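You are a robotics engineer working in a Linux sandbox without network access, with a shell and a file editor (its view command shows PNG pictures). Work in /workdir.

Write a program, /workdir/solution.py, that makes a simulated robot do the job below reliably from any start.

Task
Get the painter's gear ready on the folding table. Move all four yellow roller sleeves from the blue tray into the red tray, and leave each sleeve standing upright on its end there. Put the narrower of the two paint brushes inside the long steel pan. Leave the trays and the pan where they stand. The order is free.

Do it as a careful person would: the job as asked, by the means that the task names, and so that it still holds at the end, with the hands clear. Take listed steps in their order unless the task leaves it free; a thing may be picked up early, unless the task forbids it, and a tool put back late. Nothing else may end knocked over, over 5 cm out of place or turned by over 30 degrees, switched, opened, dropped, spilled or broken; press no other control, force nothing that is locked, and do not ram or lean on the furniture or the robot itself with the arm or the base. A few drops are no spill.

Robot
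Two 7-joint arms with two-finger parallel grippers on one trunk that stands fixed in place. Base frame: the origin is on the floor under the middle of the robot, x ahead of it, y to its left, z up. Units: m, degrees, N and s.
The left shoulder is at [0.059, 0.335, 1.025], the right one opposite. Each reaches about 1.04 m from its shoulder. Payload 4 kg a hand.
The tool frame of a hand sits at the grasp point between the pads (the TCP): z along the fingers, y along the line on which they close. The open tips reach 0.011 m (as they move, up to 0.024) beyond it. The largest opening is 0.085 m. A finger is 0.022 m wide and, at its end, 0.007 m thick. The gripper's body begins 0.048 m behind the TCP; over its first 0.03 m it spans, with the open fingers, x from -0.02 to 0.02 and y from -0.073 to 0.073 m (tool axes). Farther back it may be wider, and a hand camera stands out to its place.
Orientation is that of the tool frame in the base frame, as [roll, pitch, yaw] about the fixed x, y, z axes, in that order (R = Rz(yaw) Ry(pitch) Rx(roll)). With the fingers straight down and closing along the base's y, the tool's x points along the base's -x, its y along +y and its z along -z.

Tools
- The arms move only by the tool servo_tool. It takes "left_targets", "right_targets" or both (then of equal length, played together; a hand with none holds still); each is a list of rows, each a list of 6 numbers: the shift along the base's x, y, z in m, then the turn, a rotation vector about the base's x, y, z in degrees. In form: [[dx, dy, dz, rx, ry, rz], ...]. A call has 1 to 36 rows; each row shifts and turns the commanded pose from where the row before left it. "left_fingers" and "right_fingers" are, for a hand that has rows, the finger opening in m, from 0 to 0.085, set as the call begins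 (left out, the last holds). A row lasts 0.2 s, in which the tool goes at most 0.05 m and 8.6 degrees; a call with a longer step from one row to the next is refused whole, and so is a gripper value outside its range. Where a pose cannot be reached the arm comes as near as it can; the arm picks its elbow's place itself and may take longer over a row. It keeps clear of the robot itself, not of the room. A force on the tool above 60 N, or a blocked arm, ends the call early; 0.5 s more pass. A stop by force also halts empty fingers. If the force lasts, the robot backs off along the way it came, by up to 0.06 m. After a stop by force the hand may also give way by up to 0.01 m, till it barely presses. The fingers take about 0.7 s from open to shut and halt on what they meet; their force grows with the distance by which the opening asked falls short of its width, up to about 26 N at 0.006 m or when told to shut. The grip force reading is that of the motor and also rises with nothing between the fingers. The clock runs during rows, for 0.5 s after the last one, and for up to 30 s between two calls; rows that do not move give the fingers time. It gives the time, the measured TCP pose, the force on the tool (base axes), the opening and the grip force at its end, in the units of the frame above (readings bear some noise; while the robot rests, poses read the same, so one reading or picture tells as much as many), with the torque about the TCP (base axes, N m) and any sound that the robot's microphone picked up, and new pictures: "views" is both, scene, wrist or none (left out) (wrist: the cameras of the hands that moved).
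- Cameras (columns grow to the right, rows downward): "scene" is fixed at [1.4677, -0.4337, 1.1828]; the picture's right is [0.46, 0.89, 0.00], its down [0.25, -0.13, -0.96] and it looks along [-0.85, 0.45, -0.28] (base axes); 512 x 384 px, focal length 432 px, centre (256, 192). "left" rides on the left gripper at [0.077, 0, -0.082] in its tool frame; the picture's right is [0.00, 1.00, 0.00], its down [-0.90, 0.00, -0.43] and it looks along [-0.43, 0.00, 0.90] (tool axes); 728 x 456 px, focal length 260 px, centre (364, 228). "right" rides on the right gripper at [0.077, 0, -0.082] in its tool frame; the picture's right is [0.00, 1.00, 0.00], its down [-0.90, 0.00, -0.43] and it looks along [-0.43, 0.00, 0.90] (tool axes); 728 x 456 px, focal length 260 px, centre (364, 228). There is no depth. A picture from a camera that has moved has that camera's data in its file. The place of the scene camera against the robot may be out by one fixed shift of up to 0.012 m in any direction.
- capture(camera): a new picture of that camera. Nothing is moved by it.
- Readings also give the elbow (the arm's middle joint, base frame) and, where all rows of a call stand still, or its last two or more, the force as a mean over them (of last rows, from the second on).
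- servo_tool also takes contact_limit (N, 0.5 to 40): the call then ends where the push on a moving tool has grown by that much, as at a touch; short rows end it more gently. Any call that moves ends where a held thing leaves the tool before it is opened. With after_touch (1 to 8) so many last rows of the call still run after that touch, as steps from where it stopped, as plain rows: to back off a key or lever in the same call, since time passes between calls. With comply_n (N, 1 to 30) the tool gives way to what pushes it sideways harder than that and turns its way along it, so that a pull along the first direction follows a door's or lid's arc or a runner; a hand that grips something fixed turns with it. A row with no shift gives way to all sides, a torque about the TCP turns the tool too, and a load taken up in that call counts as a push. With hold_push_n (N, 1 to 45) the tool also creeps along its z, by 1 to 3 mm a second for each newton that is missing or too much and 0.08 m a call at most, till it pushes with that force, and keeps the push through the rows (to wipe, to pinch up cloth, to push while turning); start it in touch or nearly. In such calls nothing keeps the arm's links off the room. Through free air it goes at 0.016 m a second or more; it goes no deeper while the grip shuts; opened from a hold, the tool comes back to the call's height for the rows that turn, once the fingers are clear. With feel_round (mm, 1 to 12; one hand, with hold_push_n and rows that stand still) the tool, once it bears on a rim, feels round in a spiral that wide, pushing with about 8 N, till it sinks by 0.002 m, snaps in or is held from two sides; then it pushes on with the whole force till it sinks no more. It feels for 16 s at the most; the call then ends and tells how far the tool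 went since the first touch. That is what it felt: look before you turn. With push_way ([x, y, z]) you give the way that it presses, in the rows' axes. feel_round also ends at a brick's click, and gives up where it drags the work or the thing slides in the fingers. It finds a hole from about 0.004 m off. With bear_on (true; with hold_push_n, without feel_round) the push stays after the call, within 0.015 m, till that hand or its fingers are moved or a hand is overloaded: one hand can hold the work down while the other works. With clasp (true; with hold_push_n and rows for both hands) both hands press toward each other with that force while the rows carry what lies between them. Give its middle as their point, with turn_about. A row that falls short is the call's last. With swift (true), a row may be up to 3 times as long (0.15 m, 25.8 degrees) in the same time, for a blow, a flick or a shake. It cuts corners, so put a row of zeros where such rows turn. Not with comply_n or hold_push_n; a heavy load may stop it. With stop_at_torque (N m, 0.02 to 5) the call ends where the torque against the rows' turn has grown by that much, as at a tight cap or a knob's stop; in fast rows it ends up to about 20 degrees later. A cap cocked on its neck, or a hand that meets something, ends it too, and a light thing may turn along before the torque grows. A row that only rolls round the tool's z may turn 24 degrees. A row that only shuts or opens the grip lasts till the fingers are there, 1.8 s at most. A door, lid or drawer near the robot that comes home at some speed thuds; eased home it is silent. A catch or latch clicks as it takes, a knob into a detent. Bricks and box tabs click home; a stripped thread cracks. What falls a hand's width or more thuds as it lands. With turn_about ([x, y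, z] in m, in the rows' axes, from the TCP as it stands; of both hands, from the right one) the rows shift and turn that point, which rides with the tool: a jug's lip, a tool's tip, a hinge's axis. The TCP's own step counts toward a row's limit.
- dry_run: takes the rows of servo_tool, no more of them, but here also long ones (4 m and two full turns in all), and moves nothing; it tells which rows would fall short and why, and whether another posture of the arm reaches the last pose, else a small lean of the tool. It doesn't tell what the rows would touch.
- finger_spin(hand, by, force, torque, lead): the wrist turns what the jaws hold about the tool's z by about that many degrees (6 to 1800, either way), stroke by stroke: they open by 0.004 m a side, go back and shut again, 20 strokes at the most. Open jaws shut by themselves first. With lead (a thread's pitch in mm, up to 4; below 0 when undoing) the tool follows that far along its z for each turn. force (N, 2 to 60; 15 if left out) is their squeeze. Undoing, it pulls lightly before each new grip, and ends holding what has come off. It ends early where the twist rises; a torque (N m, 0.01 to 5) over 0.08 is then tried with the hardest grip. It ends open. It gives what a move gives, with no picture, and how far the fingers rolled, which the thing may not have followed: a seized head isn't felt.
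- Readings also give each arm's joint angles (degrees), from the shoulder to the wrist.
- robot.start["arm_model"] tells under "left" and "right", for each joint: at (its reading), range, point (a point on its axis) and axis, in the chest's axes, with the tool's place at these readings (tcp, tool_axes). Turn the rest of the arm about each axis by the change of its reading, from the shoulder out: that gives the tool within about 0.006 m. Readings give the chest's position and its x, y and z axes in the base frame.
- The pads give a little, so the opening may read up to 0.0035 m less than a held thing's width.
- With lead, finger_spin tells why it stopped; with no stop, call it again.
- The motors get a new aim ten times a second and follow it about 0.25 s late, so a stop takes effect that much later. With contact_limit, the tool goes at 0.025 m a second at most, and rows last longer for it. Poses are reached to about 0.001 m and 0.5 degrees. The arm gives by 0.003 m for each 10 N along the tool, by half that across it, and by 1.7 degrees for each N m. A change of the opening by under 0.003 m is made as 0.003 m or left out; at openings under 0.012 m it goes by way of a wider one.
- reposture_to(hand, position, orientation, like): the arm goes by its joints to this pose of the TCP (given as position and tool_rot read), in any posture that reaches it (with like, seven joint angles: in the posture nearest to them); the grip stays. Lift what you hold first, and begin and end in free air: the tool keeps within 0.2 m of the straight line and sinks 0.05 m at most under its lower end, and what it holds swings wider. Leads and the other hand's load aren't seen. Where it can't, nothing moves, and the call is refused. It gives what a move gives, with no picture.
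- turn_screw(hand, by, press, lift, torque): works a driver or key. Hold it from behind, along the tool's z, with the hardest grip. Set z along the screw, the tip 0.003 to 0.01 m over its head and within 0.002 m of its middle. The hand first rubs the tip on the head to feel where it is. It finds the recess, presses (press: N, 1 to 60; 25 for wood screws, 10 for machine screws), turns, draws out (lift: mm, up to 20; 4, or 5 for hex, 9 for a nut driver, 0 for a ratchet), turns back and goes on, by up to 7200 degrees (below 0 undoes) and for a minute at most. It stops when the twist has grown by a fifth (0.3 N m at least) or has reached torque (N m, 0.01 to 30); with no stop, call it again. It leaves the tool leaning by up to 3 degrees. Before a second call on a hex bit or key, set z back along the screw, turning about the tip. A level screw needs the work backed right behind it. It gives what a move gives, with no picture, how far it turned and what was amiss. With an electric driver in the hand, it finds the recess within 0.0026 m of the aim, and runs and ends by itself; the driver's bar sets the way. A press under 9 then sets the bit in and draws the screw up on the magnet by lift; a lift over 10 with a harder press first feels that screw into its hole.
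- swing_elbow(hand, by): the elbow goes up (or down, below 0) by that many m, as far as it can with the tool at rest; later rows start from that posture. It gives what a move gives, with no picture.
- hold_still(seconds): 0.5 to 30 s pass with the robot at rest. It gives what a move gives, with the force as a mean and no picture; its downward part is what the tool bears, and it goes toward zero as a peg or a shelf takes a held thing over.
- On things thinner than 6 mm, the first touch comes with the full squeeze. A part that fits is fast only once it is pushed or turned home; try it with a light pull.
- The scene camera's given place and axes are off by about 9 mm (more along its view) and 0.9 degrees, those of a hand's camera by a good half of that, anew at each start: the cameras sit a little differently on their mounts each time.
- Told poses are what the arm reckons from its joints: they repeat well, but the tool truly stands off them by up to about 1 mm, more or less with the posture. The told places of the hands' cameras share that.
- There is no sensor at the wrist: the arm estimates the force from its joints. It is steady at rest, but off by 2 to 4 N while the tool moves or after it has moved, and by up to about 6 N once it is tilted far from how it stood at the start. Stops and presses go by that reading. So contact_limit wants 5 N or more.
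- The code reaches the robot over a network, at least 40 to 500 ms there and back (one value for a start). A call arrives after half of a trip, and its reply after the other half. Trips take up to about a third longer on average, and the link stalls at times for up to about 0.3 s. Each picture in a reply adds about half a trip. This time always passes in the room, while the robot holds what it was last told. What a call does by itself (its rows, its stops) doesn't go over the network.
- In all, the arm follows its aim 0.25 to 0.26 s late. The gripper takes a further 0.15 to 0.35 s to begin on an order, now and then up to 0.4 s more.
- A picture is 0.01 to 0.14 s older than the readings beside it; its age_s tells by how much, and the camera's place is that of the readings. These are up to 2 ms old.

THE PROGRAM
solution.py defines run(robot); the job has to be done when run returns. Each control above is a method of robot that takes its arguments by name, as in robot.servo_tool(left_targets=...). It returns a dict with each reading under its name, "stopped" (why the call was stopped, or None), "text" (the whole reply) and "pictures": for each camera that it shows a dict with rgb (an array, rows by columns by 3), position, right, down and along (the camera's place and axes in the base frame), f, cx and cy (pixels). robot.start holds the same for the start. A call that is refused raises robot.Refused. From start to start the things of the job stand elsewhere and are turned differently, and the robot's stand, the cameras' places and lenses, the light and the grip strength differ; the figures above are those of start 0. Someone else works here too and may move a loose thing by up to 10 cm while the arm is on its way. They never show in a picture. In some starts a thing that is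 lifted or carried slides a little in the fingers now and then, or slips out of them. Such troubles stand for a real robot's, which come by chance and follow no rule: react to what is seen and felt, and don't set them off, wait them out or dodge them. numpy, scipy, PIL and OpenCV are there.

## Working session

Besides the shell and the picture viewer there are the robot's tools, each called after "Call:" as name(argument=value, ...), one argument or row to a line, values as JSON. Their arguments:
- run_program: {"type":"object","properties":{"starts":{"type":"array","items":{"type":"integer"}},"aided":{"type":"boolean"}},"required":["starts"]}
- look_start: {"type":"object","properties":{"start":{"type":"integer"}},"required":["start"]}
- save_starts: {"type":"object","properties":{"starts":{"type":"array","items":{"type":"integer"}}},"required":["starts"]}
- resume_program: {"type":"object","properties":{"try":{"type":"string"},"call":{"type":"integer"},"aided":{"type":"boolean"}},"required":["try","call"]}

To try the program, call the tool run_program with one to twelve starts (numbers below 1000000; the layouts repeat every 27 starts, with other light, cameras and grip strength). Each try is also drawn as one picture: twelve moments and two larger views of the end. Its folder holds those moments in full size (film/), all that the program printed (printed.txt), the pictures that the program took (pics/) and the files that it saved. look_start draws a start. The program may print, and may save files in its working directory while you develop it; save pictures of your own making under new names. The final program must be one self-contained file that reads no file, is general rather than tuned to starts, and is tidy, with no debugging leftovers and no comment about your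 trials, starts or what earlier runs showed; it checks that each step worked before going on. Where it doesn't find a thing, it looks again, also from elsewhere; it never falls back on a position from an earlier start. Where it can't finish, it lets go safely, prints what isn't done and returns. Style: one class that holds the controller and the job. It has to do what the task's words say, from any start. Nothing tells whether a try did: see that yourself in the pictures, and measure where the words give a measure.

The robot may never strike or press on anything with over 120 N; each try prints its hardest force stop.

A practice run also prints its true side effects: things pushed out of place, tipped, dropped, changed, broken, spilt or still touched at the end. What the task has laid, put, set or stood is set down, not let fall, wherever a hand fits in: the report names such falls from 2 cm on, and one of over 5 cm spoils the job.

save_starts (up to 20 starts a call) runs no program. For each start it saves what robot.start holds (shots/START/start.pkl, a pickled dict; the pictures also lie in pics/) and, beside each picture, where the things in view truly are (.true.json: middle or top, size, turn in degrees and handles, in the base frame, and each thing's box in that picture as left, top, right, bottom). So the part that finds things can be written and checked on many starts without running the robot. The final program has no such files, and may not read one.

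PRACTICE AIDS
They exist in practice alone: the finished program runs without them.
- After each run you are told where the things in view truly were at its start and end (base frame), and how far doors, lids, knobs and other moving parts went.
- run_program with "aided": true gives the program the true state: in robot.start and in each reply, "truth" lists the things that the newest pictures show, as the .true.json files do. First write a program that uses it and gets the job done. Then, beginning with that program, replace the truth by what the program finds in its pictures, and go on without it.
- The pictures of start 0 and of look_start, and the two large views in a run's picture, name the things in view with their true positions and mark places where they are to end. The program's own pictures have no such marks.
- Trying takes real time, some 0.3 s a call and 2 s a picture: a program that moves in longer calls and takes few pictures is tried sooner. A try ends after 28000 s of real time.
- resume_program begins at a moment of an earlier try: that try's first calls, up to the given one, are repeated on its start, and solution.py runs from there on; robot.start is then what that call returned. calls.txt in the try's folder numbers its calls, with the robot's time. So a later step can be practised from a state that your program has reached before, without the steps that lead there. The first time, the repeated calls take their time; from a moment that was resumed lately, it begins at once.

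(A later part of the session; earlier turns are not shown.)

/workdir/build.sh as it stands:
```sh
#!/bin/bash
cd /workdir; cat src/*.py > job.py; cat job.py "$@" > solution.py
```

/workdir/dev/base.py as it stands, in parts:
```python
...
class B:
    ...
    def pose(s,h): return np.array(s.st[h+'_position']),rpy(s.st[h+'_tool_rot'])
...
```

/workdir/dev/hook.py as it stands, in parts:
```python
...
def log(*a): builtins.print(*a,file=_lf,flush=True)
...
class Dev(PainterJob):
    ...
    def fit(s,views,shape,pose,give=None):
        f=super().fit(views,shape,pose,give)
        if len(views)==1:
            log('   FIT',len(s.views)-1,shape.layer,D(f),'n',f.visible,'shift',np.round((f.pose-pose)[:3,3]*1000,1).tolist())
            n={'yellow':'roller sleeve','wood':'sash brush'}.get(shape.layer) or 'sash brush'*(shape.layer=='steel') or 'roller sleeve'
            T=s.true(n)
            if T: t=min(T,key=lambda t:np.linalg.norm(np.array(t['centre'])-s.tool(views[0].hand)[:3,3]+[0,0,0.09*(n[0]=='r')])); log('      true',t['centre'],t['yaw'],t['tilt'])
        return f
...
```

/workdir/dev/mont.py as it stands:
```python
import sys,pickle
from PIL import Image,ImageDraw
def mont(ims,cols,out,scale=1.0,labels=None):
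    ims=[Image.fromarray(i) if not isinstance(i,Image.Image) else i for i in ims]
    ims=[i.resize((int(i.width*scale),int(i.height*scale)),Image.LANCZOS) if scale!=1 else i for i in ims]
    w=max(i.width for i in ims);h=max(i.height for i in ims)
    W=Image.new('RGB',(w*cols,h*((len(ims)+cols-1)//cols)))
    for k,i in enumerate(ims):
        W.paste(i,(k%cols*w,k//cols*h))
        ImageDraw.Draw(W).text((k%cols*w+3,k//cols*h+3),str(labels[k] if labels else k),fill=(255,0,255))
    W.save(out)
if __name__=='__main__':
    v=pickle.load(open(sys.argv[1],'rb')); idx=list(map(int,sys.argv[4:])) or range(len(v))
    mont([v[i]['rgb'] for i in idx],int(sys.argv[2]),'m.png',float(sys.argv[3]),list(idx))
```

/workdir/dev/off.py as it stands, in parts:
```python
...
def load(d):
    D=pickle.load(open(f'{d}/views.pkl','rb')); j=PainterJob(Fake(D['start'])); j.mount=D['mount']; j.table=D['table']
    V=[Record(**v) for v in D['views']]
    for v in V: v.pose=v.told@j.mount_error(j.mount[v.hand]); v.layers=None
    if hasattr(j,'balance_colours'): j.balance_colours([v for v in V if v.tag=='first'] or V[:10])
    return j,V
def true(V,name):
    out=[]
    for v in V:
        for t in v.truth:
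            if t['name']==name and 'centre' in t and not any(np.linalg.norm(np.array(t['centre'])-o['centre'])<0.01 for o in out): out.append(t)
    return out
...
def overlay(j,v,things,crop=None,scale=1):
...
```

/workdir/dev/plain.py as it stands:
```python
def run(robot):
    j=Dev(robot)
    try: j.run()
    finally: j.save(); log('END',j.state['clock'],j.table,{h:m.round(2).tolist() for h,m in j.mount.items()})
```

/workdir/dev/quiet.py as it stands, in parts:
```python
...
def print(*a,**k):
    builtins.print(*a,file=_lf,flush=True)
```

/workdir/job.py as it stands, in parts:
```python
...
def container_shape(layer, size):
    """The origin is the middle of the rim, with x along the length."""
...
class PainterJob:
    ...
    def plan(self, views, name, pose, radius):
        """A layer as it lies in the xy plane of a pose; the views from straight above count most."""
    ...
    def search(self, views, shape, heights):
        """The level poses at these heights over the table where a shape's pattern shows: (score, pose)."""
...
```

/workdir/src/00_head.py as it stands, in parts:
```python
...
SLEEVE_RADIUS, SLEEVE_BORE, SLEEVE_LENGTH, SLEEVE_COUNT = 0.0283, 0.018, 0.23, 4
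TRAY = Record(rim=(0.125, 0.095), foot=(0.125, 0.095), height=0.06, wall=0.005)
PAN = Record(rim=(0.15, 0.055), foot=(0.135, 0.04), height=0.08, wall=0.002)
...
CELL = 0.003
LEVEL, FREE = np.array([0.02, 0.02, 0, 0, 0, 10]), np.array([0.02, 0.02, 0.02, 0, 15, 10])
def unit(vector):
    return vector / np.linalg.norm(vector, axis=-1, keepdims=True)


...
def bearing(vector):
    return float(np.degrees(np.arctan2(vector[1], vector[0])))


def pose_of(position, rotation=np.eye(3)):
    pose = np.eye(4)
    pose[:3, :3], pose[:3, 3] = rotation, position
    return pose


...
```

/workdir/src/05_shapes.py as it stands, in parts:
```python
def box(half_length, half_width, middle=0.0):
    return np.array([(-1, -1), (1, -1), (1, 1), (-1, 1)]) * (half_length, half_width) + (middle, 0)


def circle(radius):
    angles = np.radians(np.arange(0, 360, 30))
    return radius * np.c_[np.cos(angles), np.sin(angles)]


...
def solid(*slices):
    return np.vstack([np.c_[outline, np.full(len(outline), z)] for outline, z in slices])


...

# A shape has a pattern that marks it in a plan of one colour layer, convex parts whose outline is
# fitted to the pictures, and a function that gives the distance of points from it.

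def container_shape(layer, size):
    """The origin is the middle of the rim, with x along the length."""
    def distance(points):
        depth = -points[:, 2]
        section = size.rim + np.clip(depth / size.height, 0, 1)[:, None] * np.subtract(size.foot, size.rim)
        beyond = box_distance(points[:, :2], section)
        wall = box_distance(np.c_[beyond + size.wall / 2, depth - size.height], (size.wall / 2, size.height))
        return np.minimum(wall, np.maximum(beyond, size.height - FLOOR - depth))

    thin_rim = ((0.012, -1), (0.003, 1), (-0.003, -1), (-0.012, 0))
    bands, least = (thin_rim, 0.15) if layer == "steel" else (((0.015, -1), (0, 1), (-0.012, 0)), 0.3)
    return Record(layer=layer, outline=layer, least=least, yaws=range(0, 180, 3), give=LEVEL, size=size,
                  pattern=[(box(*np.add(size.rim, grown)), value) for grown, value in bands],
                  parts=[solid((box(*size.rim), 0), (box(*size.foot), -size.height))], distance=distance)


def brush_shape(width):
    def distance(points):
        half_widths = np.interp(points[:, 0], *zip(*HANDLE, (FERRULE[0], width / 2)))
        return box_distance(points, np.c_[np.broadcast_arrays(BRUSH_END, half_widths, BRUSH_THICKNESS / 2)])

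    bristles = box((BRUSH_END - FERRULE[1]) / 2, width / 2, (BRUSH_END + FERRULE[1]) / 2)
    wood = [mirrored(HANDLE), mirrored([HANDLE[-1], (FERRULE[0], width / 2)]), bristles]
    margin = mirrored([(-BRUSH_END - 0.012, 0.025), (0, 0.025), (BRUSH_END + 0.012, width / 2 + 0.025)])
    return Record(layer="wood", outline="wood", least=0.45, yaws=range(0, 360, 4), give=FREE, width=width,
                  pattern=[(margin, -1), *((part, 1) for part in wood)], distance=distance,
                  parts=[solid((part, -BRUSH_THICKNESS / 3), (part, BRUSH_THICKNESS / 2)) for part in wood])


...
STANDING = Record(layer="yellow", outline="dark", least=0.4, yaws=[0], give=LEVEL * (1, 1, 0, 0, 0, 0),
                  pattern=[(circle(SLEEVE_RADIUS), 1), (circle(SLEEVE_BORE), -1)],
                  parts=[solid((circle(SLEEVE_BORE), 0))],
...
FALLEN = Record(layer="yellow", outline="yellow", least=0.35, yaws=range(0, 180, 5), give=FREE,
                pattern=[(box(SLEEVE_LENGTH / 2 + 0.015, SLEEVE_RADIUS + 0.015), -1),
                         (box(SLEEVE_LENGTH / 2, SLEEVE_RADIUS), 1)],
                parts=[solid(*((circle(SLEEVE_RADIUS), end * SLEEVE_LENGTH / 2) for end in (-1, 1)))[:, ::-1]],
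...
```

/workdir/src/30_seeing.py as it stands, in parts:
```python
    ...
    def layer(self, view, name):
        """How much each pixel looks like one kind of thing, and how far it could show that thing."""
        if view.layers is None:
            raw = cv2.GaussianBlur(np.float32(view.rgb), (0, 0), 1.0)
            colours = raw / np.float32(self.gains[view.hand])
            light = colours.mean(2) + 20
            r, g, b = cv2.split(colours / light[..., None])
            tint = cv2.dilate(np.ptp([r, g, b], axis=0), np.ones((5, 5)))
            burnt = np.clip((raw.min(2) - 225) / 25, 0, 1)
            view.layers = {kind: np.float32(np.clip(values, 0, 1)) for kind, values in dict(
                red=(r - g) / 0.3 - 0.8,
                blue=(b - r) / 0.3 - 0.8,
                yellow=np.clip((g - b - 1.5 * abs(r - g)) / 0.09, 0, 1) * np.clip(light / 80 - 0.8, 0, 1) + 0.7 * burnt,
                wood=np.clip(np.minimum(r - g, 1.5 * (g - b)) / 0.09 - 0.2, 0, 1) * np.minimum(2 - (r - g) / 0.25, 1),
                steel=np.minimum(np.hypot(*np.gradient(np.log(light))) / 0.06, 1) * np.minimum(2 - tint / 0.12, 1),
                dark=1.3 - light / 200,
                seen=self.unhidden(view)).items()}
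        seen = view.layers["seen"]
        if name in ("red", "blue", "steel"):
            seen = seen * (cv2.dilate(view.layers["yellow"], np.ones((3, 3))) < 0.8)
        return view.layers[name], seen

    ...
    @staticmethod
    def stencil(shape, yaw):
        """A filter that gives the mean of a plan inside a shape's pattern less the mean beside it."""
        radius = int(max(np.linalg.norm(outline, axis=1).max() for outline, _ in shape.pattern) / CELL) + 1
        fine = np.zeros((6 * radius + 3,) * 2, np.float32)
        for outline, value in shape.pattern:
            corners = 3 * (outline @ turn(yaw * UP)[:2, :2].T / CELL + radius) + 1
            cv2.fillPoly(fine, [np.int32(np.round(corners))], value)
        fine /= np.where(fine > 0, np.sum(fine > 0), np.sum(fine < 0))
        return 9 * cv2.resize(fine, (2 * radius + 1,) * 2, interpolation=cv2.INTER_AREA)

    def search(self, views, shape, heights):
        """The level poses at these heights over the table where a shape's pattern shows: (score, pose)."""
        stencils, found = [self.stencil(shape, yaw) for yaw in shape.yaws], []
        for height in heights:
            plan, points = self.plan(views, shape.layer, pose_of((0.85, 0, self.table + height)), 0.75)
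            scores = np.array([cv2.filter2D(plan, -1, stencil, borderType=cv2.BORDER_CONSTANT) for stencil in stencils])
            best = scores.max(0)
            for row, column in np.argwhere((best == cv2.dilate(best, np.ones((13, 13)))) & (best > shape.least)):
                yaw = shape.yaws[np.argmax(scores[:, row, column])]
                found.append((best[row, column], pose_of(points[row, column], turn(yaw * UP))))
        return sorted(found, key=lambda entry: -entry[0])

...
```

View /workdir/runs/008_start0/film.png

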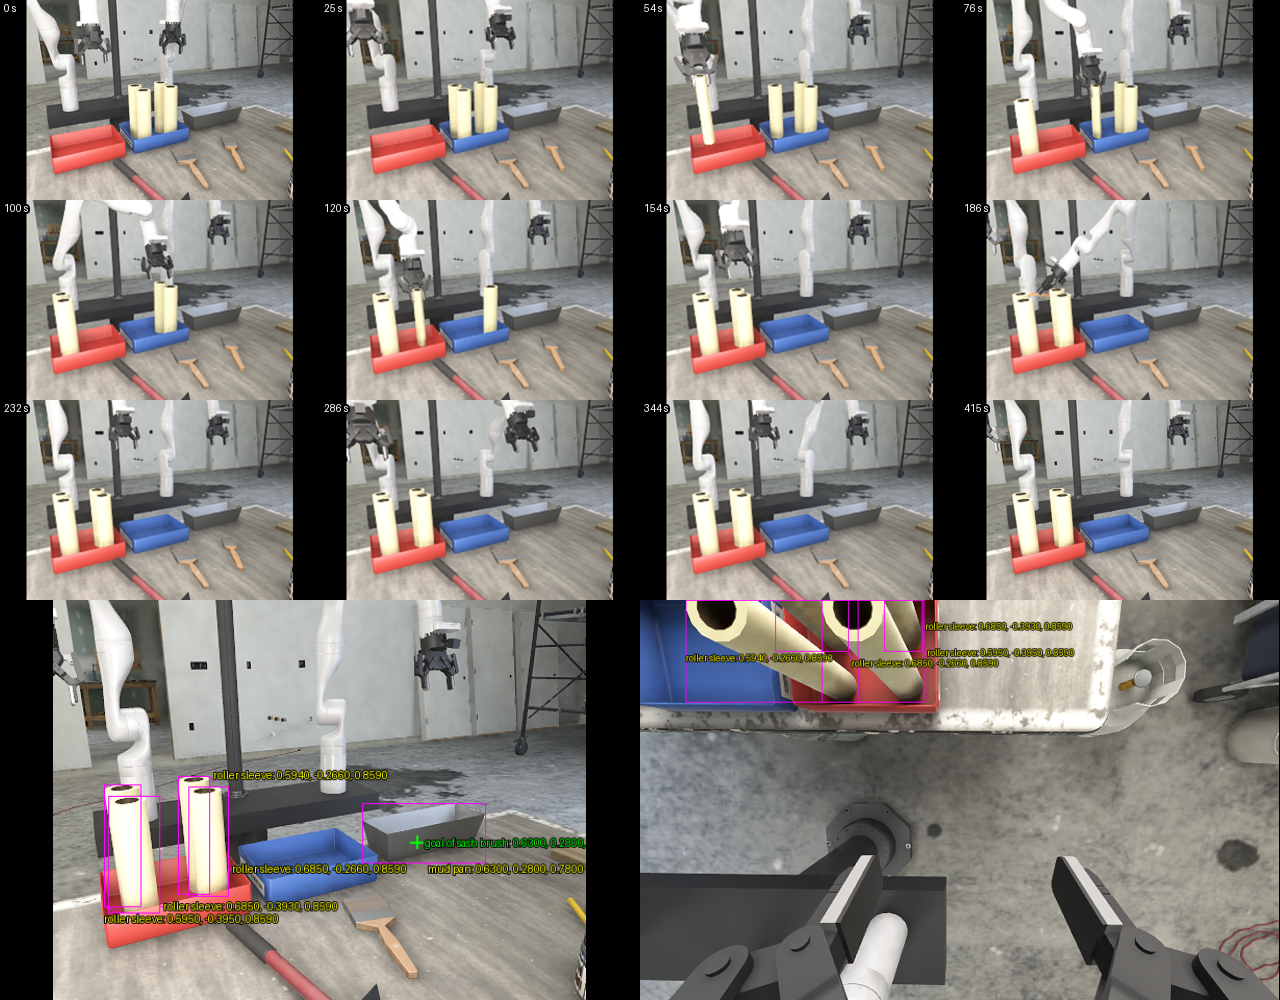

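```bash
cd /workdir; cat dev/off.py; cat dev/t2.py; cat dev/show.py; python3 -c "
import pickle
d=pickle.load(open('runs/008_start0/views.pkl','rb'))
print(d['start']['arm_model']['left']['range'])
for i,v in enumerate(d['views']): print(i,v['hand'],v['tag'],v['clock'],v['tool'][:3,3].round(2),end=' | ')
"
```

```text
import sys,pickle,glob,time,numpy as np,cv2
sys.path.insert(0,'/workdir'); sys.path.insert(0,'/workdir/dev')
from job import *
from mont import mont
class Fake:
    def __init__(s,st): s.start=st
def load(d):
    D=pickle.load(open(f'{d}/views.pkl','rb')); j=PainterJob(Fake(D['start'])); j.mount=D['mount']; j.table=D['table']
    V=[Record(**v) for v in D['views']]
    for v in V: v.pose=v.told@j.mount_error(j.mount[v.hand]); v.layers=None
    if hasattr(j,'balance_colours'): j.balance_colours([v for v in V if v.tag=='first'] or V[:10])
    return j,V
def true(V,name):
    out=[]
    for v in V:
        for t in v.truth:
            if t['name']==name and 'centre' in t and not any(np.linalg.norm(np.array(t['centre'])-o['centre'])<0.01 for o in out): out.append(t)
    return out
def tpose(t): return pose_of(t['centre'],turn(t['yaw']*UP))
def overlay(j,v,things,crop=None,scale=1):
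    im=cv2.resize(v.rgb,None,fx=scale,fy=scale,interpolation=cv2.INTER_CUBIC)
    for t in things:
        for c in t.shape.parts:
            px=(j.project(v,to_base(t.pose,c))+0.5)*scale-0.5
            cv2.polylines(im,[cv2.convexHull(np.int32(np.clip(px,-5000,5000)*16))],True,(0,255,0),1,cv2.LINE_AA,4)
    if crop is not None:
        u,w=np.int32(j.project(v,crop[0])*scale); r=crop[1]; im=np.pad(im,((r,r),(r,r),(0,0))); u=np.clip(u,0,im.shape[1]-2*r); w=np.clip(w,0,im.shape[0]-2*r); im=im[w:w+2*r,u:u+2*r]
    return np.ascontiguousarray(im)
def D(f): return 'None' if f is None else f"{f.share:.2f} {np.round(f.pose[:3,3],3).tolist()} y{bearing(f.pose[:,0]):.0f} p{np.degrees(np.arcsin(f.pose[2,0])):.0f}"+(f" w{f.shape.width:.3f}" if hasattr(f.shape,'width') else '')
def P(T): return f"{np.round(T[:3,3],3).tolist()} tw{twist_of(T):.0f} ti{tilt_of(T):.0f}"
def offline(j):
    j.reachable=lambda *a:True; j.park=lambda *a:None
    for h,s in HANDS.items(): j.aim[h]=pose_of((0.57,s*0.3,1.12),attitude(0,25))
def show(j,g):
    if g is None: print('    NO GRIP'); return
    w=next(j.deliveries(g,g.pose))[1]; F=w[2]@np.linalg.inv(g.pose)@g.frame
    print(f"    {g.hand[0]} {P(g.pose)} o{g.open:.3f} room{j.room([g.pose],hand_balls(g.open)):.4f} via z{w[1][2,3]:.3f} -> {P(w[2])} room{j.room([w[2]],hand_balls(g.release),g.thing):.4f} frame {np.round(F[:3,3],3).tolist()} p{np.degrees(np.arcsin(F[2,0])):.0f}")
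    return F
from off import *
M=np.array([0.8,0,0])
for d in sorted(glob.glob('runs/007*')):
    j,V=load(d); F=V[:13]; print(d)
    for name,shape,hs,n in (('brass tee bin',container_shape('red',TRAY),[0.06],2),('copper elbow bin',container_shape('blue',TRAY),[0.06],2),('mud pan',container_shape('steel',PAN),[0.08],3),('roller sleeve',SLEEVE_TOP,[0.234],6),('sash brush',brush_shape(0.06),[0.008],4)):
        t=time.time(); C=j.search(F,shape,hs,M,0.75,n); t1=time.time()-t; T=true(F,name); out=[]
        for sc,p in C:
            f=j.fit(F,shape,p); tt=min(T,key=lambda t:np.linalg.norm(np.array(t['centre'])[:2]-p[:2,3])); c=np.array(tt['centre'])
            out.append(f"{sc:.2f}/{f.share:.2f} {np.round((f.pose[:3,3]-c)[:(3 if 'brush' in name else 2)]*1000).astype(int).tolist()} y{bearing(f.pose[:,0]):.0f}")
        print(f'  {name[:6]} {t1:.1f}s {time.time()-t-t1:.1f}s',' | '.join(out))
import sys,pickle; sys.path.insert(0,'dev')
from mont import mont
ims=[];lab=[]
for a in sys.argv[3:]:
    d,idx=a.split(':'); V=pickle.load(open(f'runs/{d}/views.pkl','rb'))['views']
    for i in idx.split(','): ims.append(V[int(i)]['rgb']); lab.append(f"{d}:{i} {V[int(i)]['tag']}")
mont(ims,int(sys.argv[1]),'m.png',float(sys.argv[2]),lab)
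[[-175.0, 175.0], [-126.0, 126.0], [-175.0, 175.0], [2.0, 145.0], [-175.0, 175.0], [-117.0, 117.0], [-175.0, 175.0]]
0 left first 4.5 [0.48 0.3  1.12] | 1 right first 4.5 [ 0.48 -0.3   1.12] | 2 left first 7.9 [0.54 0.3  1.12] | 3 right first 7.9 [ 0.54 -0.3   1.12] | 4 left first 11.1 [0.56 0.38 1.12] | 5 right first 11.1 [ 0.56 -0.38  1.12] | 6 left first 14.2 [0.62 0.42 1.12] | 7 right first 14.2 [ 0.62 -0.42  1.12] | 8 left first 17.0 [0.72 0.27 1.12] | 9 right first 17.0 [ 0.72 -0.27  1.12] | 10 left survey 20.0 [0.74 0.42 1.12] | 11 right survey 20.0 [ 0.74 -0.14  1.12] | 12 left survey 23.0 [0.74 0.14 1.12] | 13 right survey 23.0 [ 0.74 -0.42  1.12] | 14 left survey 25.2 [0.57 0.14 1.12] | 15 right survey 25.2 [ 0.57 -0.42  1.12] | 16 left survey 28.2 [0.57 0.42 1.12] | 17 right survey 28.2 [ 0.57 -0.14  1.12] | 18 right work 39.8 [ 0.68 -0.11  1.03] | 19 right work 44.5 [ 0.68 -0.11  0.95] | 20 right work 53.7 [ 0.68 -0.39  1.04] | 21 right work 64.7 [ 0.68 -0.39  1.07] | 22 right work 68.8 [ 0.59 -0.11  1.03] | 23 right work 73.5 [ 0.59 -0.11  0.95] | 24 right work 82.7 [ 0.59 -0.39  1.04] | 25 right work 93.6 [ 0.59 -0.39  1.05] | 26 right work 98.6 [0.59 0.01 1.03] | 27 right work 103.3 [0.59 0.01 0.95] | 28 right work 112.9 [ 0.59 -0.27  1.04] | 29 right work 124.9 [ 0.59 -0.27  1.05] | 30 right work 129.1 [0.68 0.01 1.03] | 31 right work 133.7 [0.68 0.01 0.95] | 32 right work 142.9 [ 0.68 -0.27  1.04] | 33 right work 153.7 [ 0.68 -0.27  1.05] | 34 left work 165.2 [0.88 0.18 0.85] | 35 left work 170.2 [0.93 0.14 0.77] | 36 left work 185.6 [ 0.33 -0.29  0.92] | 37 left survey 214.3 [0.74 0.42 1.12] | 38 right survey 214.3 [ 0.74 -0.14  1.12] | 39 left survey 217.2 [0.74 0.14 1.12] | 40 right survey 217.2 [ 0.74 -0.42  1.12] | 41 left survey 219.4 [0.57 0.14 1.12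] | 42 right survey 219.4 [ 0.57 -0.42  1.12] | 43 left survey 222.4 [0.57 0.42 1.12] | 44 right survey 222.4 [ 0.57 -0.14  1.12] | 45 left survey 231.8 [0.42 0.48 1.12] | 46 right survey 231.8 [ 0.42 -0.08  1.12] | 47 left survey 235.5 [0.42 0.08 1.12] | 48 right survey 235.5 [ 0.42 -0.48  1.12] | 49 left work 249.9 [0.88 0.17 0.85] | 50 left work 255.0 [0.93 0.14 0.77] | 51 left work 264.9 [0.63 0.25 0.92] | 52 left survey 283.1 [0.74 0.42 1.12] | 53 right survey 283.1 [ 0.74 -0.14  1.12] | 54 left survey 286.1 [0.74 0.14 1.12] | 55 right survey 286.1 [ 0.74 -0.42  1.12] | 56 left survey 288.3 [0.57 0.14 1.12] | 57 right survey 288.3 [ 0.57 -0.42  1.12] | 58 left survey 291.3 [0.57 0.42 1.12] | 59 right survey 291.3 [ 0.57 -0.14  1.12] | 60 left survey 300.2 [0.42 0.48 1.12] | 61 right survey 300.2 [ 0.42 -0.08  1.12] | 62 left survey 304.2 [0.42 0.08 1.12] | 63 right survey 304.2 [ 0.42 -0.48  1.12] | 64 left survey 314.7 [0.66 0.21 1.12] | 65 right survey 314.7 [ 0.66 -0.35  1.12] | 66 left survey 316.7 [0.66 0.35 1.12] | 67 right survey 316.7 [ 0.66 -0.21  1.12] | 68 left survey 326.7 [0.74 0.42 1.12] | 69 right survey 326.7 [ 0.74 -0.14  1.12] | 70 left survey 329.7 [0.74 0.14 1.12] | 71 right survey 329.7 [ 0.74 -0.42  1.12] | 72 left survey 331.9 [0.57 0.14 1.12] | 73 right survey 331.9 [ 0.57 -0.42  1.12] | 74 left survey 334.9 [0.57 0.42 1.12] | 75 right survey 334.9 [ 0.57 -0.14  1.12] | 76 left survey 344.1 [0.42 0.48 1.12] | 77 right survey 344.1 [ 0.42 -0.08  1.12] | 78 left survey 347.9 [0.42 0.08 1.12] | 79 right survey 347.9 [ 0.42 -0.48  1.12] | 80 left survey 358.1 [0.66 0.21 1.12] | 81 right survey 358.1 [ 0.66 -0.35  1.12] | 82 left survey 360.1 [0.66 0.35 1.12] | 83 right survey 360.1 [ 0.66 -0.21  1.12] | 84 left survey 369.8 [0.74 0.42 1.12] | 85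 right survey 369.8 [ 0.74 -0.14  1.12] | 86 left survey 372.7 [0.74 0.14 1.12] | 87 right survey 372.7 [ 0.74 -0.42  1.12] | 88 left survey 374.9 [0.57 0.14 1.12] | 89 right survey 374.9 [ 0.57 -0.42  1.12] | 90 left survey 377.9 [0.57 0.42 1.12] | 91 right survey 377.9 [ 0.57 -0.14  1.12] | 92 left survey 387.1 [0.42 0.48 1.12] | 93 right survey 387.1 [ 0.42 -0.08  1.12] | 94 left survey 390.8 [0.42 0.08 1.12] | 95 right survey 390.8 [ 0.42 -0.48  1.12] | 96 left survey 401.6 [0.66 0.21 1.12] | 97 right survey 401.6 [ 0.66 -0.35  1.12] | 98 left survey 403.6 [0.66 0.35 1.12] | 99 right survey 403.6 [ 0.66 -0.21  1.12] | 
```

```bash
cd /workdir; cat > dev/t8.py <<'E'
from off import *
j,V=load('runs/008_start0')
sh=container_shape('steel',PAN)
ims=[]
for F in (V[10:18],V[52:60],V[52:68]):
    C=j.search(F,sh,[0.08]); print([(round(float(s),2),p[:2,3].round(2).tolist(),round(bearing(p[:,0])), round(j.fit(F,sh,p).share,2)) for s,p in C[:6]],len(C))
    pl,_=j.plan(F,'steel',pose_of((0.85,0,j.table+0.08)),0.75)
    ims.append(np.uint8(np.dstack([pl.T[::-1,::-1]*255]*3)))
cv2.imwrite('m.png',np.hstack(ims))
mont([V[i].rgb for i in (10,14,16,58)],2,'m2.png',0.9,['10','14','16','58'])
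E
python3 dev/t8.py
```

```text
[(0.28, [0.33, 0.26], 90, np.float64(0.51)), (0.28, [1.14, -0.58], 90, np.float64(0.35)), (0.27, [0.34, -0.26], 90, np.float64(0.56)), (0.27, [1.14, -0.51], 90, np.float64(0.38)), (0.26, [1.14, -0.47], 90, np.float64(0.39)), (0.26, [1.14, -0.42], 90, np.float64(0.4))] 58
[(0.3, [0.33, 0.26], 90, np.float64(0.51)), (0.28, [1.14, -0.58], 90, np.float64(0.37)), (0.27, [1.14, -0.51], 90, np.float64(0.39)), (0.27, [1.14, -0.47], 90, np.float64(0.4)), (0.27, [0.22, 0.3], 90, np.float64(0.2)), (0.27, [0.34, -0.26], 90, np.float64(0.55))] 53
[(0.29, [0.19, 0.32], 90, np.float64(0.49)), (0.27, [0.27, -0.07], 90, np.float64(0.4)), (0.26, [0.27, -0.03], 90, np.float64(0.42)), (0.26, [0.16, -0.1], 90, np.float64(0.28)), (0.26, [0.16, -0.05], 90, np.float64(0.28)), (0.26, [0.16, 0.32], 90, np.float64(0.49))] 66
```

View /workdir/m.png

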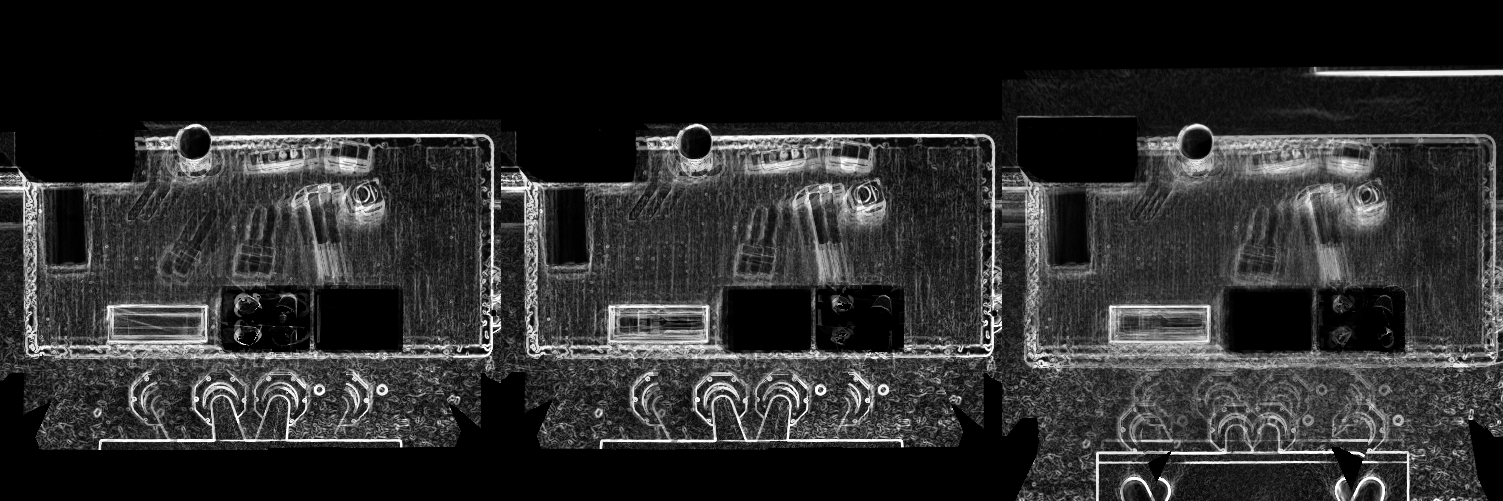

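View /workdir/m2.png

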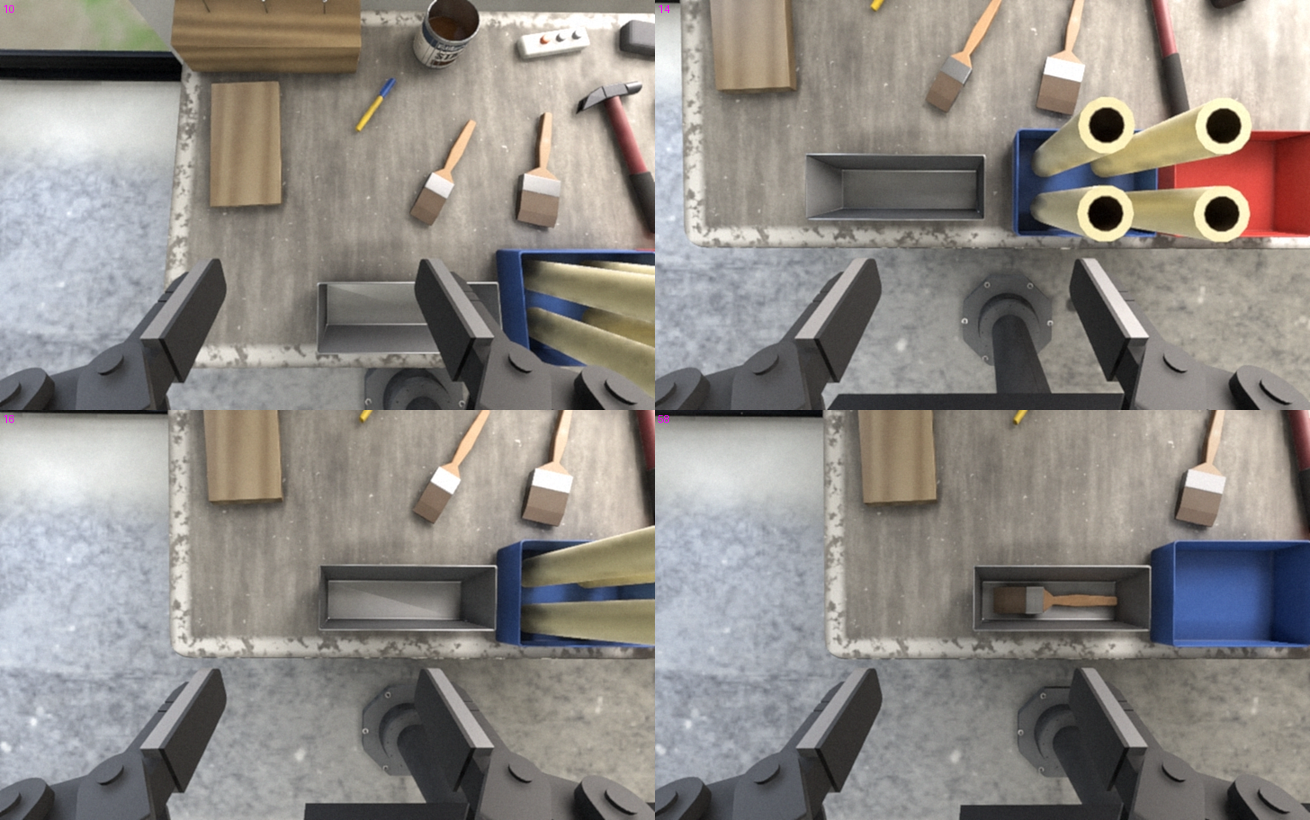

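```bash
cd /workdir; python3 - <<'E'
import re
p='src/05_shapes.py'; s=open(p).read()
s=s.replace('''# A shape has a pattern that marks it in a plan of one colour layer, convex parts whose outline is
# fitted to the pictures, and a function that gives the distance of points from it.''','''# A shape has patterns that must all show in a plan of one colour layer, convex parts whose outline
# is fitted to the pictures, and a function that gives the distance of points from it.''')
s=s.replace('''    thin_rim = ((0.012, -1), (0.003, 1), (-0.003, -1), (-0.012, 0))
    bands, least = (thin_rim, 0.15) if layer == "steel" else (((0.015, -1), (0, 1), (-0.012, 0)), 0.3)
    return Record(layer=layer, outline=layer, least=least, yaws=range(0, 180, 3), give=LEVEL, size=size,
                  pattern=[(box(*np.add(size.rim, grown)), value) for grown, value in bands],
''','''    if layer == "steel":
        sides = [(sign * size.rim[axis], size.rim[1 - axis], 1 - 2 * axis) for axis in (0, 1) for sign in (-1, 1)]
        least, patterns = 0.12, [[(box(half, length, middle)[:, ::order], value) for half, value in ((0.014, -1), (0.004, 1))]
                                 for middle, length, order in sides]
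    else:
        least, patterns = 0.3, [[(box(*np.add(size.rim, grown)), value) for grown, value in ((0.015, -1), (0, 1), (-0.012, 0))]]
    return Record(layer=layer, outline=layer, least=least, yaws=range(0, 180, 3), give=LEVEL, size=size, patterns=patterns,
''')
s=s.replace("pattern=[(margin, -1), *((part, 1) for part in wood)]","patterns=[[(margin, -1), *((part, 1) for part in wood)]]")
s=s.replace("pattern=[(circle(SLEEVE_RADIUS), 1), (circle(SLEEVE_BORE), -1)]","patterns=[[(circle(SLEEVE_RADIUS), 1), (circle(SLEEVE_BORE), -1)]]")
s=s.replace('''pattern=[(box(SLEEVE_LENGTH / 2 + 0.015, SLEEVE_RADIUS + 0.015), -1),
                         (box(SLEEVE_LENGTH / 2, SLEEVE_RADIUS), 1)]''','''patterns=[[(box(SLEEVE_LENGTH / 2 + 0.015, SLEEVE_RADIUS + 0.015), -1),
                           (box(SLEEVE_LENGTH / 2, SLEEVE_RADIUS), 1)]]''')
open(p,'w').write(s)
p='src/30_seeing.py'; s=open(p).read()
s=s.replace('''    def stencil(shape, yaw):
        """A filter that gives the mean of a plan inside a shape's pattern less the mean beside it."""
        radius = int(max(np.linalg.norm(outline, axis=1).max() for outline, _ in shape.pattern) / CELL) + 1''','''    def stencil(pattern, yaw):
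        """A filter that gives the mean of a plan inside a pattern less the mean beside it."""
        radius = int(max(np.linalg.norm(outline, axis=1).max() for outline, _ in pattern) / CELL) + 1''')
s=s.replace("for outline, value in shape.pattern:","for outline, value in pattern:")
s=s.replace('''        stencils, found = [self.stencil(shape, yaw) for yaw in shape.yaws], []''','''        stencils, found = [[self.stencil(pattern, yaw) for pattern in shape.patterns] for yaw in shape.yaws], []''')
s=s.replace('''            scores = np.array([cv2.filter2D(plan, -1, stencil, borderType=cv2.BORDER_CONSTANT) for stencil in stencils])''','''            scores = np.array([np.min([cv2.filter2D(plan, -1, stencil, borderType=cv2.BORDER_CONSTANT)
                                       for stencil in group], 0) for group in stencils])''')
s=s.replace("where a shape's pattern shows","where a shape's patterns show")
open(p,'w').write(s)
E
./build.sh dev/hook.py dev/plain.py
cat > dev/t8.py <<'E'
from off import *
sh=container_shape('steel',PAN); sh.least=0.03
def rep(j,F,lab):
    t=time.time(); C=j.search(F,sh,[0.08]); print(lab,'%.1fs'%(time.time()-t),' | '.join(f"{s:.2f} {p[:2,3].round(2).tolist()} y{bearing(p[:,0]):.0f} {j.fit(F,sh,p).share:.2f}" for s,p in C[:3]))
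j,V=load('runs/008_start0')
for a,b in ((10,18),(52,60),(52,68),(16,17),(58,59),(51,52)): rep(j,V[a:b],f'{a}:{b}')
for d in sorted(glob.glob('runs/007*')):
    j,V=load(d); rep(j,V[:13],d[5:])
    for tag in sorted(set(v.tag for v in V)):
        F=[v for v in V if v.tag==tag]
        if len(F)>3 and tag!='first': rep(j,F,'   '+tag+str(len(F)))
E
python3 dev/t8.py
```

```text
10:18 2.5s 0.11 [0.63, 0.28] y90 0.74 | 0.07 [0.43, 0.16] y57 0.35 | 0.06 [0.45, -0.03] y66 0.36
52:60 2.3s 0.16 [0.63, 0.28] y90 0.78 | 0.10 [0.63, 0.25] y90 0.57 | 0.07 [0.61, 0.28] y90 0.62
52:68 2.4s 0.16 [0.63, 0.28] y90 0.81 | 0.06 [0.29, -0.03] y90 0.39 | 0.05 [0.39, -0.3] y177 0.36
16:17 1.9s 0.06 [0.62, 0.28] y96 0.63 | 0.06 [0.72, 0.1] y138 0.29 | 0.06 [0.68, 0.11] y159 0.30
58:59 1.8s 0.09 [0.62, 0.49] y93 0.42 | 0.07 [0.62, 0.28] y96 0.58 | 0.07 [0.72, 0.44] y90 0.37
51:52 1.9s 0.05 [0.74, 0.07] y90 0.22 | 0.04 [0.87, -0.04] y168 0.47 | 0.04 [0.46, 0.0] y69 0.30
007_start12 2.4s 0.19 [0.68, 0.22] y90 0.88 | 0.07 [0.65, 0.22] y90 0.56 | 0.05 [0.64, 0.03] y177 0.33
   fallen4 2.1s 0.22 [0.68, 0.23] y90 0.60 | 0.07 [0.43, -0.01] y12 0.33 | 0.06 [0.48, -0.01] y9 0.25
007_start14 2.4s 0.15 [0.63, 0.28] y90 0.71 | 0.06 [0.33, -0.12] y102 0.24 | 0.05 [1.14, -0.03] y93 0.41
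   fallen4 1.9s 0.17 [0.63, 0.28] y90 0.62 | 0.10 [0.59, 0.28] y93 0.58 | 0.06 [0.43, -0.02] y9 0.23
007_start17 2.3s 0.17 [0.63, 0.28] y90 0.78 | 0.05 [1.13, -0.03] y93 0.41 | 0.05 [0.63, 0.32] y93 0.58
   fallen4 1.9s 0.21 [0.63, 0.28] y90 0.58 | 0.11 [0.6, 0.28] y87 0.57 | 0.07 [0.33, -0.08] y111 0.30
007_start18 2.4s 0.25 [0.63, 0.38] y90 0.81 | 0.06 [0.75, -0.69] y0 0.47 | 0.05 [1.14, 0.06] y93 0.43
   fallen4 2.1s 0.07 [0.48, -0.15] y90 0.44 | 0.06 [0.76, -0.64] y0 0.23 | 0.06 [1.14, -0.21] y84 0.38
007_start19 2.5s 0.14 [0.63, 0.28] y90 0.79 | 0.06 [0.63, 0.31] y90 0.60 | 0.05 [0.42, -0.14] y0 0.25
   fallen4 2.1s 0.20 [0.63, 0.28] y90 0.67 | 0.09 [0.6, 0.28] y87 0.57 | 0.06 [0.44, -0.09] y135 0.32
007_start24 2.6s 0.17 [0.63, 0.28] y90 0.74 | 0.05 [1.13, -0.03] y96 0.42 | 0.05 [0.51, 0.01] y72 0.28
   fallen4 2.1s 0.18 [0.63, 0.28] y90 0.56 | 0.12 [0.6, 0.28] y87 0.52 | 0.08 [0.42, -0.01] y12 0.30
007_start5 2.5s 0.28 [0.63, 0.38] y90 0.80 | 0.05 [1.13, 0.05] y93 0.43 | 0.05 [0.74, -0.69] y0 0.49
   fallen4 2.1s 0.06 [0.47, -0.15] y84 0.43 | 0.05 [0.99, 0.17] y147 0.20 | 0.05 [1.09, -0.02] y90 0.28
007_start9 2.5s 0.16 [0.63, 0.18] y90 0.78 | 0.06 [0.61, 0.18] y90 0.52 | 0.05 [0.63, 0.15] y90 0.65
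   fallen4 2.0s 0.17 [0.63, 0.18] y90 0.61 | 0.08 [0.59, 0.18] y93 0.54 | 0.08 [0.43, -0.01] y177 0.41
```

```bash
cd /workdir; cat > dev/t9.py <<'E'
from off import *
ims=[]
for d in ['runs/008_start0']+sorted(glob.glob('runs/007*')):
    j,V=load(d); t=true(V,'mud pan')[0]; c=np.array(t['centre']); c[2]=0.82
    F=[v for v in V if v.tag in('first','survey')][:18]
    F=sorted(F,key=lambda v:-unit(v.pose[:3,3]-c)[2])
    row=[overlay(j,v,[],(c,150),1.0)[95:205] for v in F[:3]]
    pl,_=j.plan(F,'steel',pose_of(c),0.2); pl=cv2.resize(pl.T[::-1,::-1],(300,300))[95:205]
    row.append(np.uint8(np.dstack([pl*255]*3)))
    ims.append(np.hstack(row))
cv2.imwrite('m.png',np.vstack(ims)[...,::-1])
E
python3 dev/t9.py
```

```text
(no output)
```

View /workdir/m.png

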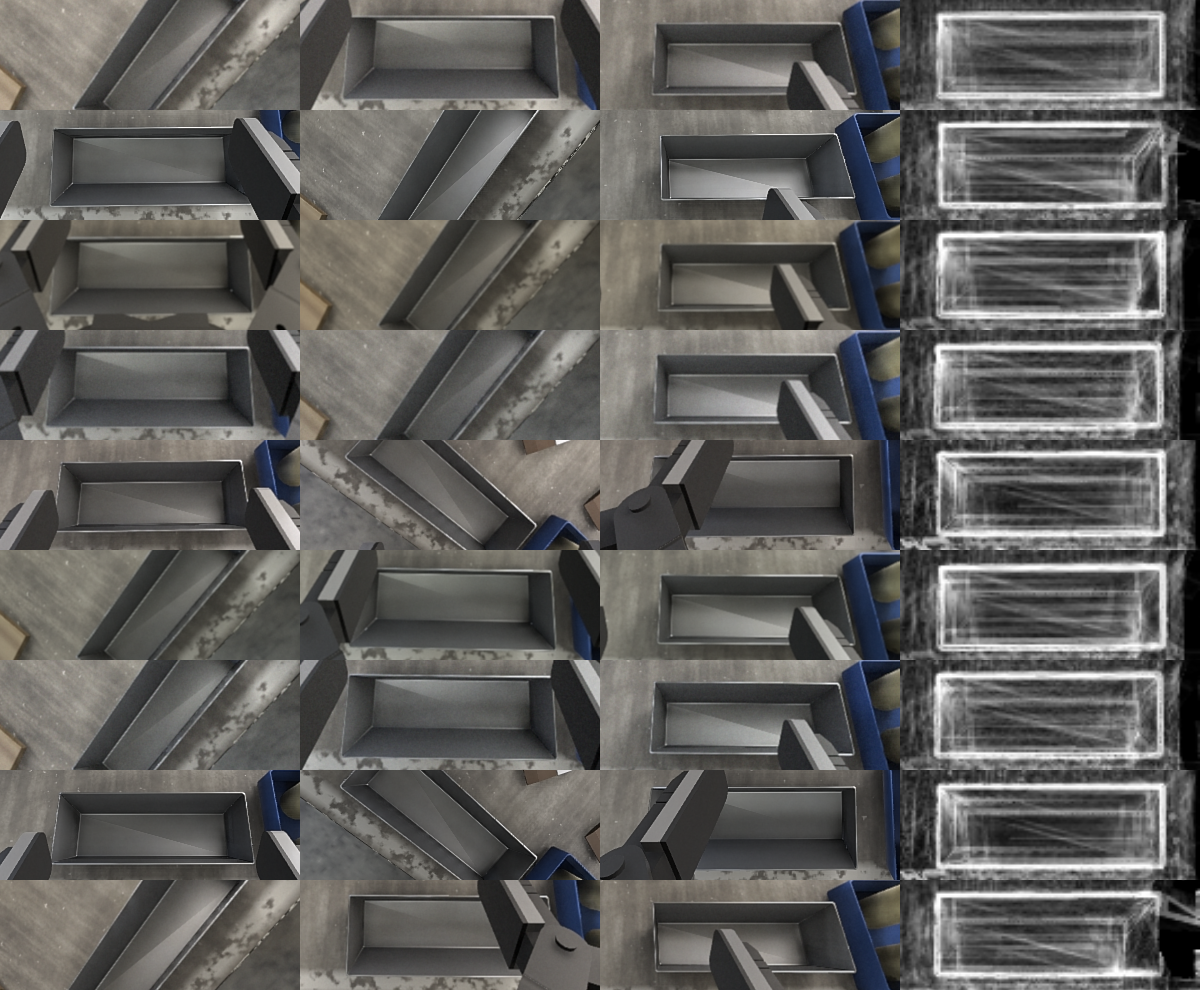

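```bash
cd /workdir; python3 - <<'E'
p='src/05_shapes.py'; s=open(p).read()
a=s.index('    if layer == "steel":'); b=s.index('                  parts=[solid((box(*size.rim), 0)')
s=s[:a]+'''    # Each side shows as a band of the layer within the rim, with none of it outside.
    patterns = [[(box(0.005, size.rim[1 - axis] - 0.005, sign * (size.rim[axis] - inward))[:, ::1 - 2 * axis], value)
                 for inward, value in ((-0.004, -1), (0.006, 1))] for axis, sign in product((0, 1), (-1, 1))]
    return Record(layer=layer, outline=layer, least=0.12, yaws=range(0, 180, 3), give=LEVEL, size=size, patterns=patterns,
'''+s[b:]
open(p,'w').write(s)
p='src/30_seeing.py'; s=open(p).read()
s=s.replace("steel=np.minimum(np.hypot(*np.gradient(np.log(light))) / 0.06, 1) * np.minimum(2 - tint / 0.12, 1),","steel=np.clip(0.3 + 1.4 * np.log(np.median(light) / light), 0, 1) * np.minimum(2 - tint / 0.12, 1),")
open(p,'w').write(s)
E
./build.sh dev/hook.py dev/plain.py
cat > dev/t8.py <<'E'
from off import *
from multiprocessing import Pool
cv2.setNumThreads(1)
def rep(j,F,lab):
    out=lab
    for lay,size in (('steel',PAN),('red',TRAY),('blue',TRAY)):
        sh=container_shape(lay,size); sh.least=0.03
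        C=j.search(F,sh,[size.height]); o=[]
        for s,p in C[:2]:
            f=j.fit(F,sh,p); o.append(f"{s:.2f} {f.pose[:2,3].round(3).tolist()} y{bearing(f.pose[:,0]):.0f} {f.share:.2f}")
        out+=f'\n      {lay[0]} '+' | '.join(o)
    return out
def one(d):
    j,V=load(d); o=[]
    if '008' in d:
        for a,b in ((10,18),(52,60),(16,17),(58,59),(51,52)): o.append(rep(j,V[a:b],f'{a}:{b}'))
    else:
        o.append(rep(j,V[:13],d[5:]))
        F=[v for v in V if v.tag=='fallen']
        if F: o.append(rep(j,F,'  fallen'))
    return '\n'.join(o)
print('\n'.join(Pool(4).map(one,['runs/008_start0']+sorted(glob.glob('runs/007*')))))
E
nproc; python3 dev/t8.py
```

```text
2
10:18
      s 0.11 [0.631, 0.281] y90 0.49 | 0.10 [0.381, 0.1] y5 0.39
      r 0.70 [0.64, -0.33] y90 0.96
      b 0.33 [0.64, -0.052] y90 0.87 | 0.08 [0.64, -0.052] y90 0.86
52:60
      s 0.14 [0.628, 0.281] y91 0.51 | 0.10 [0.38, 0.102] y4 0.41
      r 0.57 [0.641, -0.331] y90 0.86 | 0.11 [0.628, -0.289] y23 0.11
      b 0.62 [0.64, -0.051] y90 0.95
16:17
      s 0.18 [0.628, 0.282] y90 0.51 | 0.12 [0.529, 0.275] y84 0.26
      r 
      b 0.08 [0.64, -0.058] y90 0.93 | 0.06 [0.64, -0.058] y90 0.94
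58:59
      s 0.21 [0.627, 0.28] y90 0.53 | 0.12 [0.54, 0.28] y86 0.29
      r 
      b 0.17 [0.639, -0.058] y90 0.96 | 0.05 [0.625, -0.047] y82 0.29
51:52
      s 0.12 [0.455, 0.15] y14 0.26 | 0.11 [0.457, 0.174] y3 0.23
      r 
      b 0.16 [0.638, -0.056] y90 0.88 | 0.12 [0.638, -0.056] y90 0.87
007_start12
      s 0.11 [0.254, -0.268] y57 0.07 | 0.09 [0.679, 0.228] y90 0.49
      r 0.67 [0.692, -0.38] y90 0.98
      b 0.44 [0.691, -0.099] y90 0.88 | 0.10 [0.691, -0.099] y90 0.87
  fallen
      s 0.09 [0.441, -0.015] y178 0.22 | 0.09 [0.678, 0.214] y90 0.33
      r 0.50 [0.692, -0.38] y90 0.89 | 0.11 [0.691, -0.382] y89 0.84
      b 0.69 [0.691, -0.099] y90 0.83 | 0.13 [0.691, -0.099] y90 0.83
007_start14
      s 0.10 [0.201, 0.272] y91 0.10 | 0.09 [0.219, -0.272] y89 0.12
      r 0.75 [0.64, -0.328] y90 0.96
      b 0.34 [0.641, -0.051] y90 0.69 | 0.08 [0.625, -0.004] y28 0.08
  fallen
      s 0.11 [0.39, -0.024] y165 0.23 | 0.10 [0.393, -0.048] y174 0.27
      r 0.47 [0.641, -0.33] y90 0.81
      b 0.43 [0.641, -0.05] y90 0.76 | 0.09 [0.655, -0.096] y24 0.13
007_start17
      s 0.13 [0.627, 0.285] y89 0.53 | 0.10 [0.46, 0.005] y-3 0.12
      r 0.78 [0.637, -0.328] y90 0.98
      b 0.35 [0.638, -0.045] y90 0.71 | 0.10 [0.68, -0.049] y116 0.13
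  fallen
      s 0.16 [0.392, -0.012] y178 0.31 | 0.11 [0.391, -0.047] y173 0.28
      r 0.50 [0.638, -0.329] y90 0.78 | 0.07 [0.61, -0.379] y149 0.08
      b 0.52 [0.638, -0.05] y90 0.75
007_start18
      s 0.17 [0.633, 0.38] y90 0.82 | 0.09 [0.219, 0.266] y81 0.05
      r 0.57 [0.642, -0.23] y90 0.91 | 0.06 [0.614, -0.212] y69 0.18
      b 0.45 [0.642, 0.049] y90 0.80 | 0.08 [0.597, 0.046] y108 0.11
  fallen
      s 0.11 [0.63, 0.269] y90 0.37 | 0.09 [0.404, -0.047] y147 0.19
      r 0.56 [0.643, -0.232] y90 0.88 | 0.12 [0.643, -0.232] y90 0.88
      b 0.42 [0.642, 0.05] y90 0.85 | 0.09 [0.627, 0.003] y156 0.13
007_start19
      s 0.10 [0.625, 0.28] y90 0.55 | 0.09 [0.37, -0.169] y0 0.17
      r 0.72 [0.639, -0.33] y90 0.95
      b 0.30 [0.639, -0.048] y90 0.72 | 0.08 [0.68, -0.055] y116 0.12
  fallen
      s 0.11 [0.626, 0.182] y90 0.38 | 0.11 [0.39, -0.03] y165 0.23
      r 0.40 [0.639, -0.332] y90 0.78 | 0.06 [0.606, -0.365] y126 0.11
      b 0.52 [0.639, -0.05] y90 0.79
007_start24
      s 0.12 [0.629, 0.279] y90 0.54 | 0.12 [0.266, -0.288] y46 0.07
      r 0.73 [0.64, -0.329] y90 0.97
      b 0.35 [0.64, -0.046] y90 0.68 | 0.07 [0.632, -0.016] y26 0.09
  fallen
      s 0.14 [0.392, -0.012] y178 0.31 | 0.11 [0.627, 0.183] y91 0.42
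      r 0.34 [0.64, -0.33] y90 0.78 | 0.09 [0.635, -0.328] y94 0.33
      b 0.50 [0.64, -0.051] y90 0.77 | 0.10 [0.604, -0.043] y110 0.17
007_start5
      s 0.18 [0.63, 0.38] y90 0.82 | 0.08 [0.372, 0.172] y174 0.10
      r 0.49 [0.639, -0.231] y90 0.89 | 0.05 [0.66, -0.217] y105 0.20
      b 0.30 [0.638, 0.048] y90 0.81 | 0.07 [0.662, 0.042] y118 0.13
  fallen
      s 0.14 [0.391, -0.012] y-1 0.33 | 0.11 [0.627, 0.265] y90 0.39
      r 0.72 [0.639, -0.231] y90 0.91 | 0.12 [0.651, -0.196] y159 0.11
      b 0.46 [0.639, 0.049] y90 0.86 | 0.08 [0.623, 0.003] y156 0.10
007_start9
      s 0.11 [0.632, 0.179] y91 0.66 | 0.09 [0.243, -0.272] y59 0.07
      r 0.77 [0.641, -0.429] y90 0.95
      b 0.39 [0.642, -0.15] y90 0.88 | 0.07 [0.627, -0.1] y24 0.11
  fallen
      s 0.15 [0.628, 0.131] y90 0.43 | 0.13 [0.382, -0.009] y177 0.33
      r 0.49 [0.641, -0.428] y90 0.77 | 0.10 [0.655, -0.391] y154 0.10
      b 0.68 [0.641, -0.147] y90 0.91 | 0.09 [0.623, -0.197] y155 0.11
```

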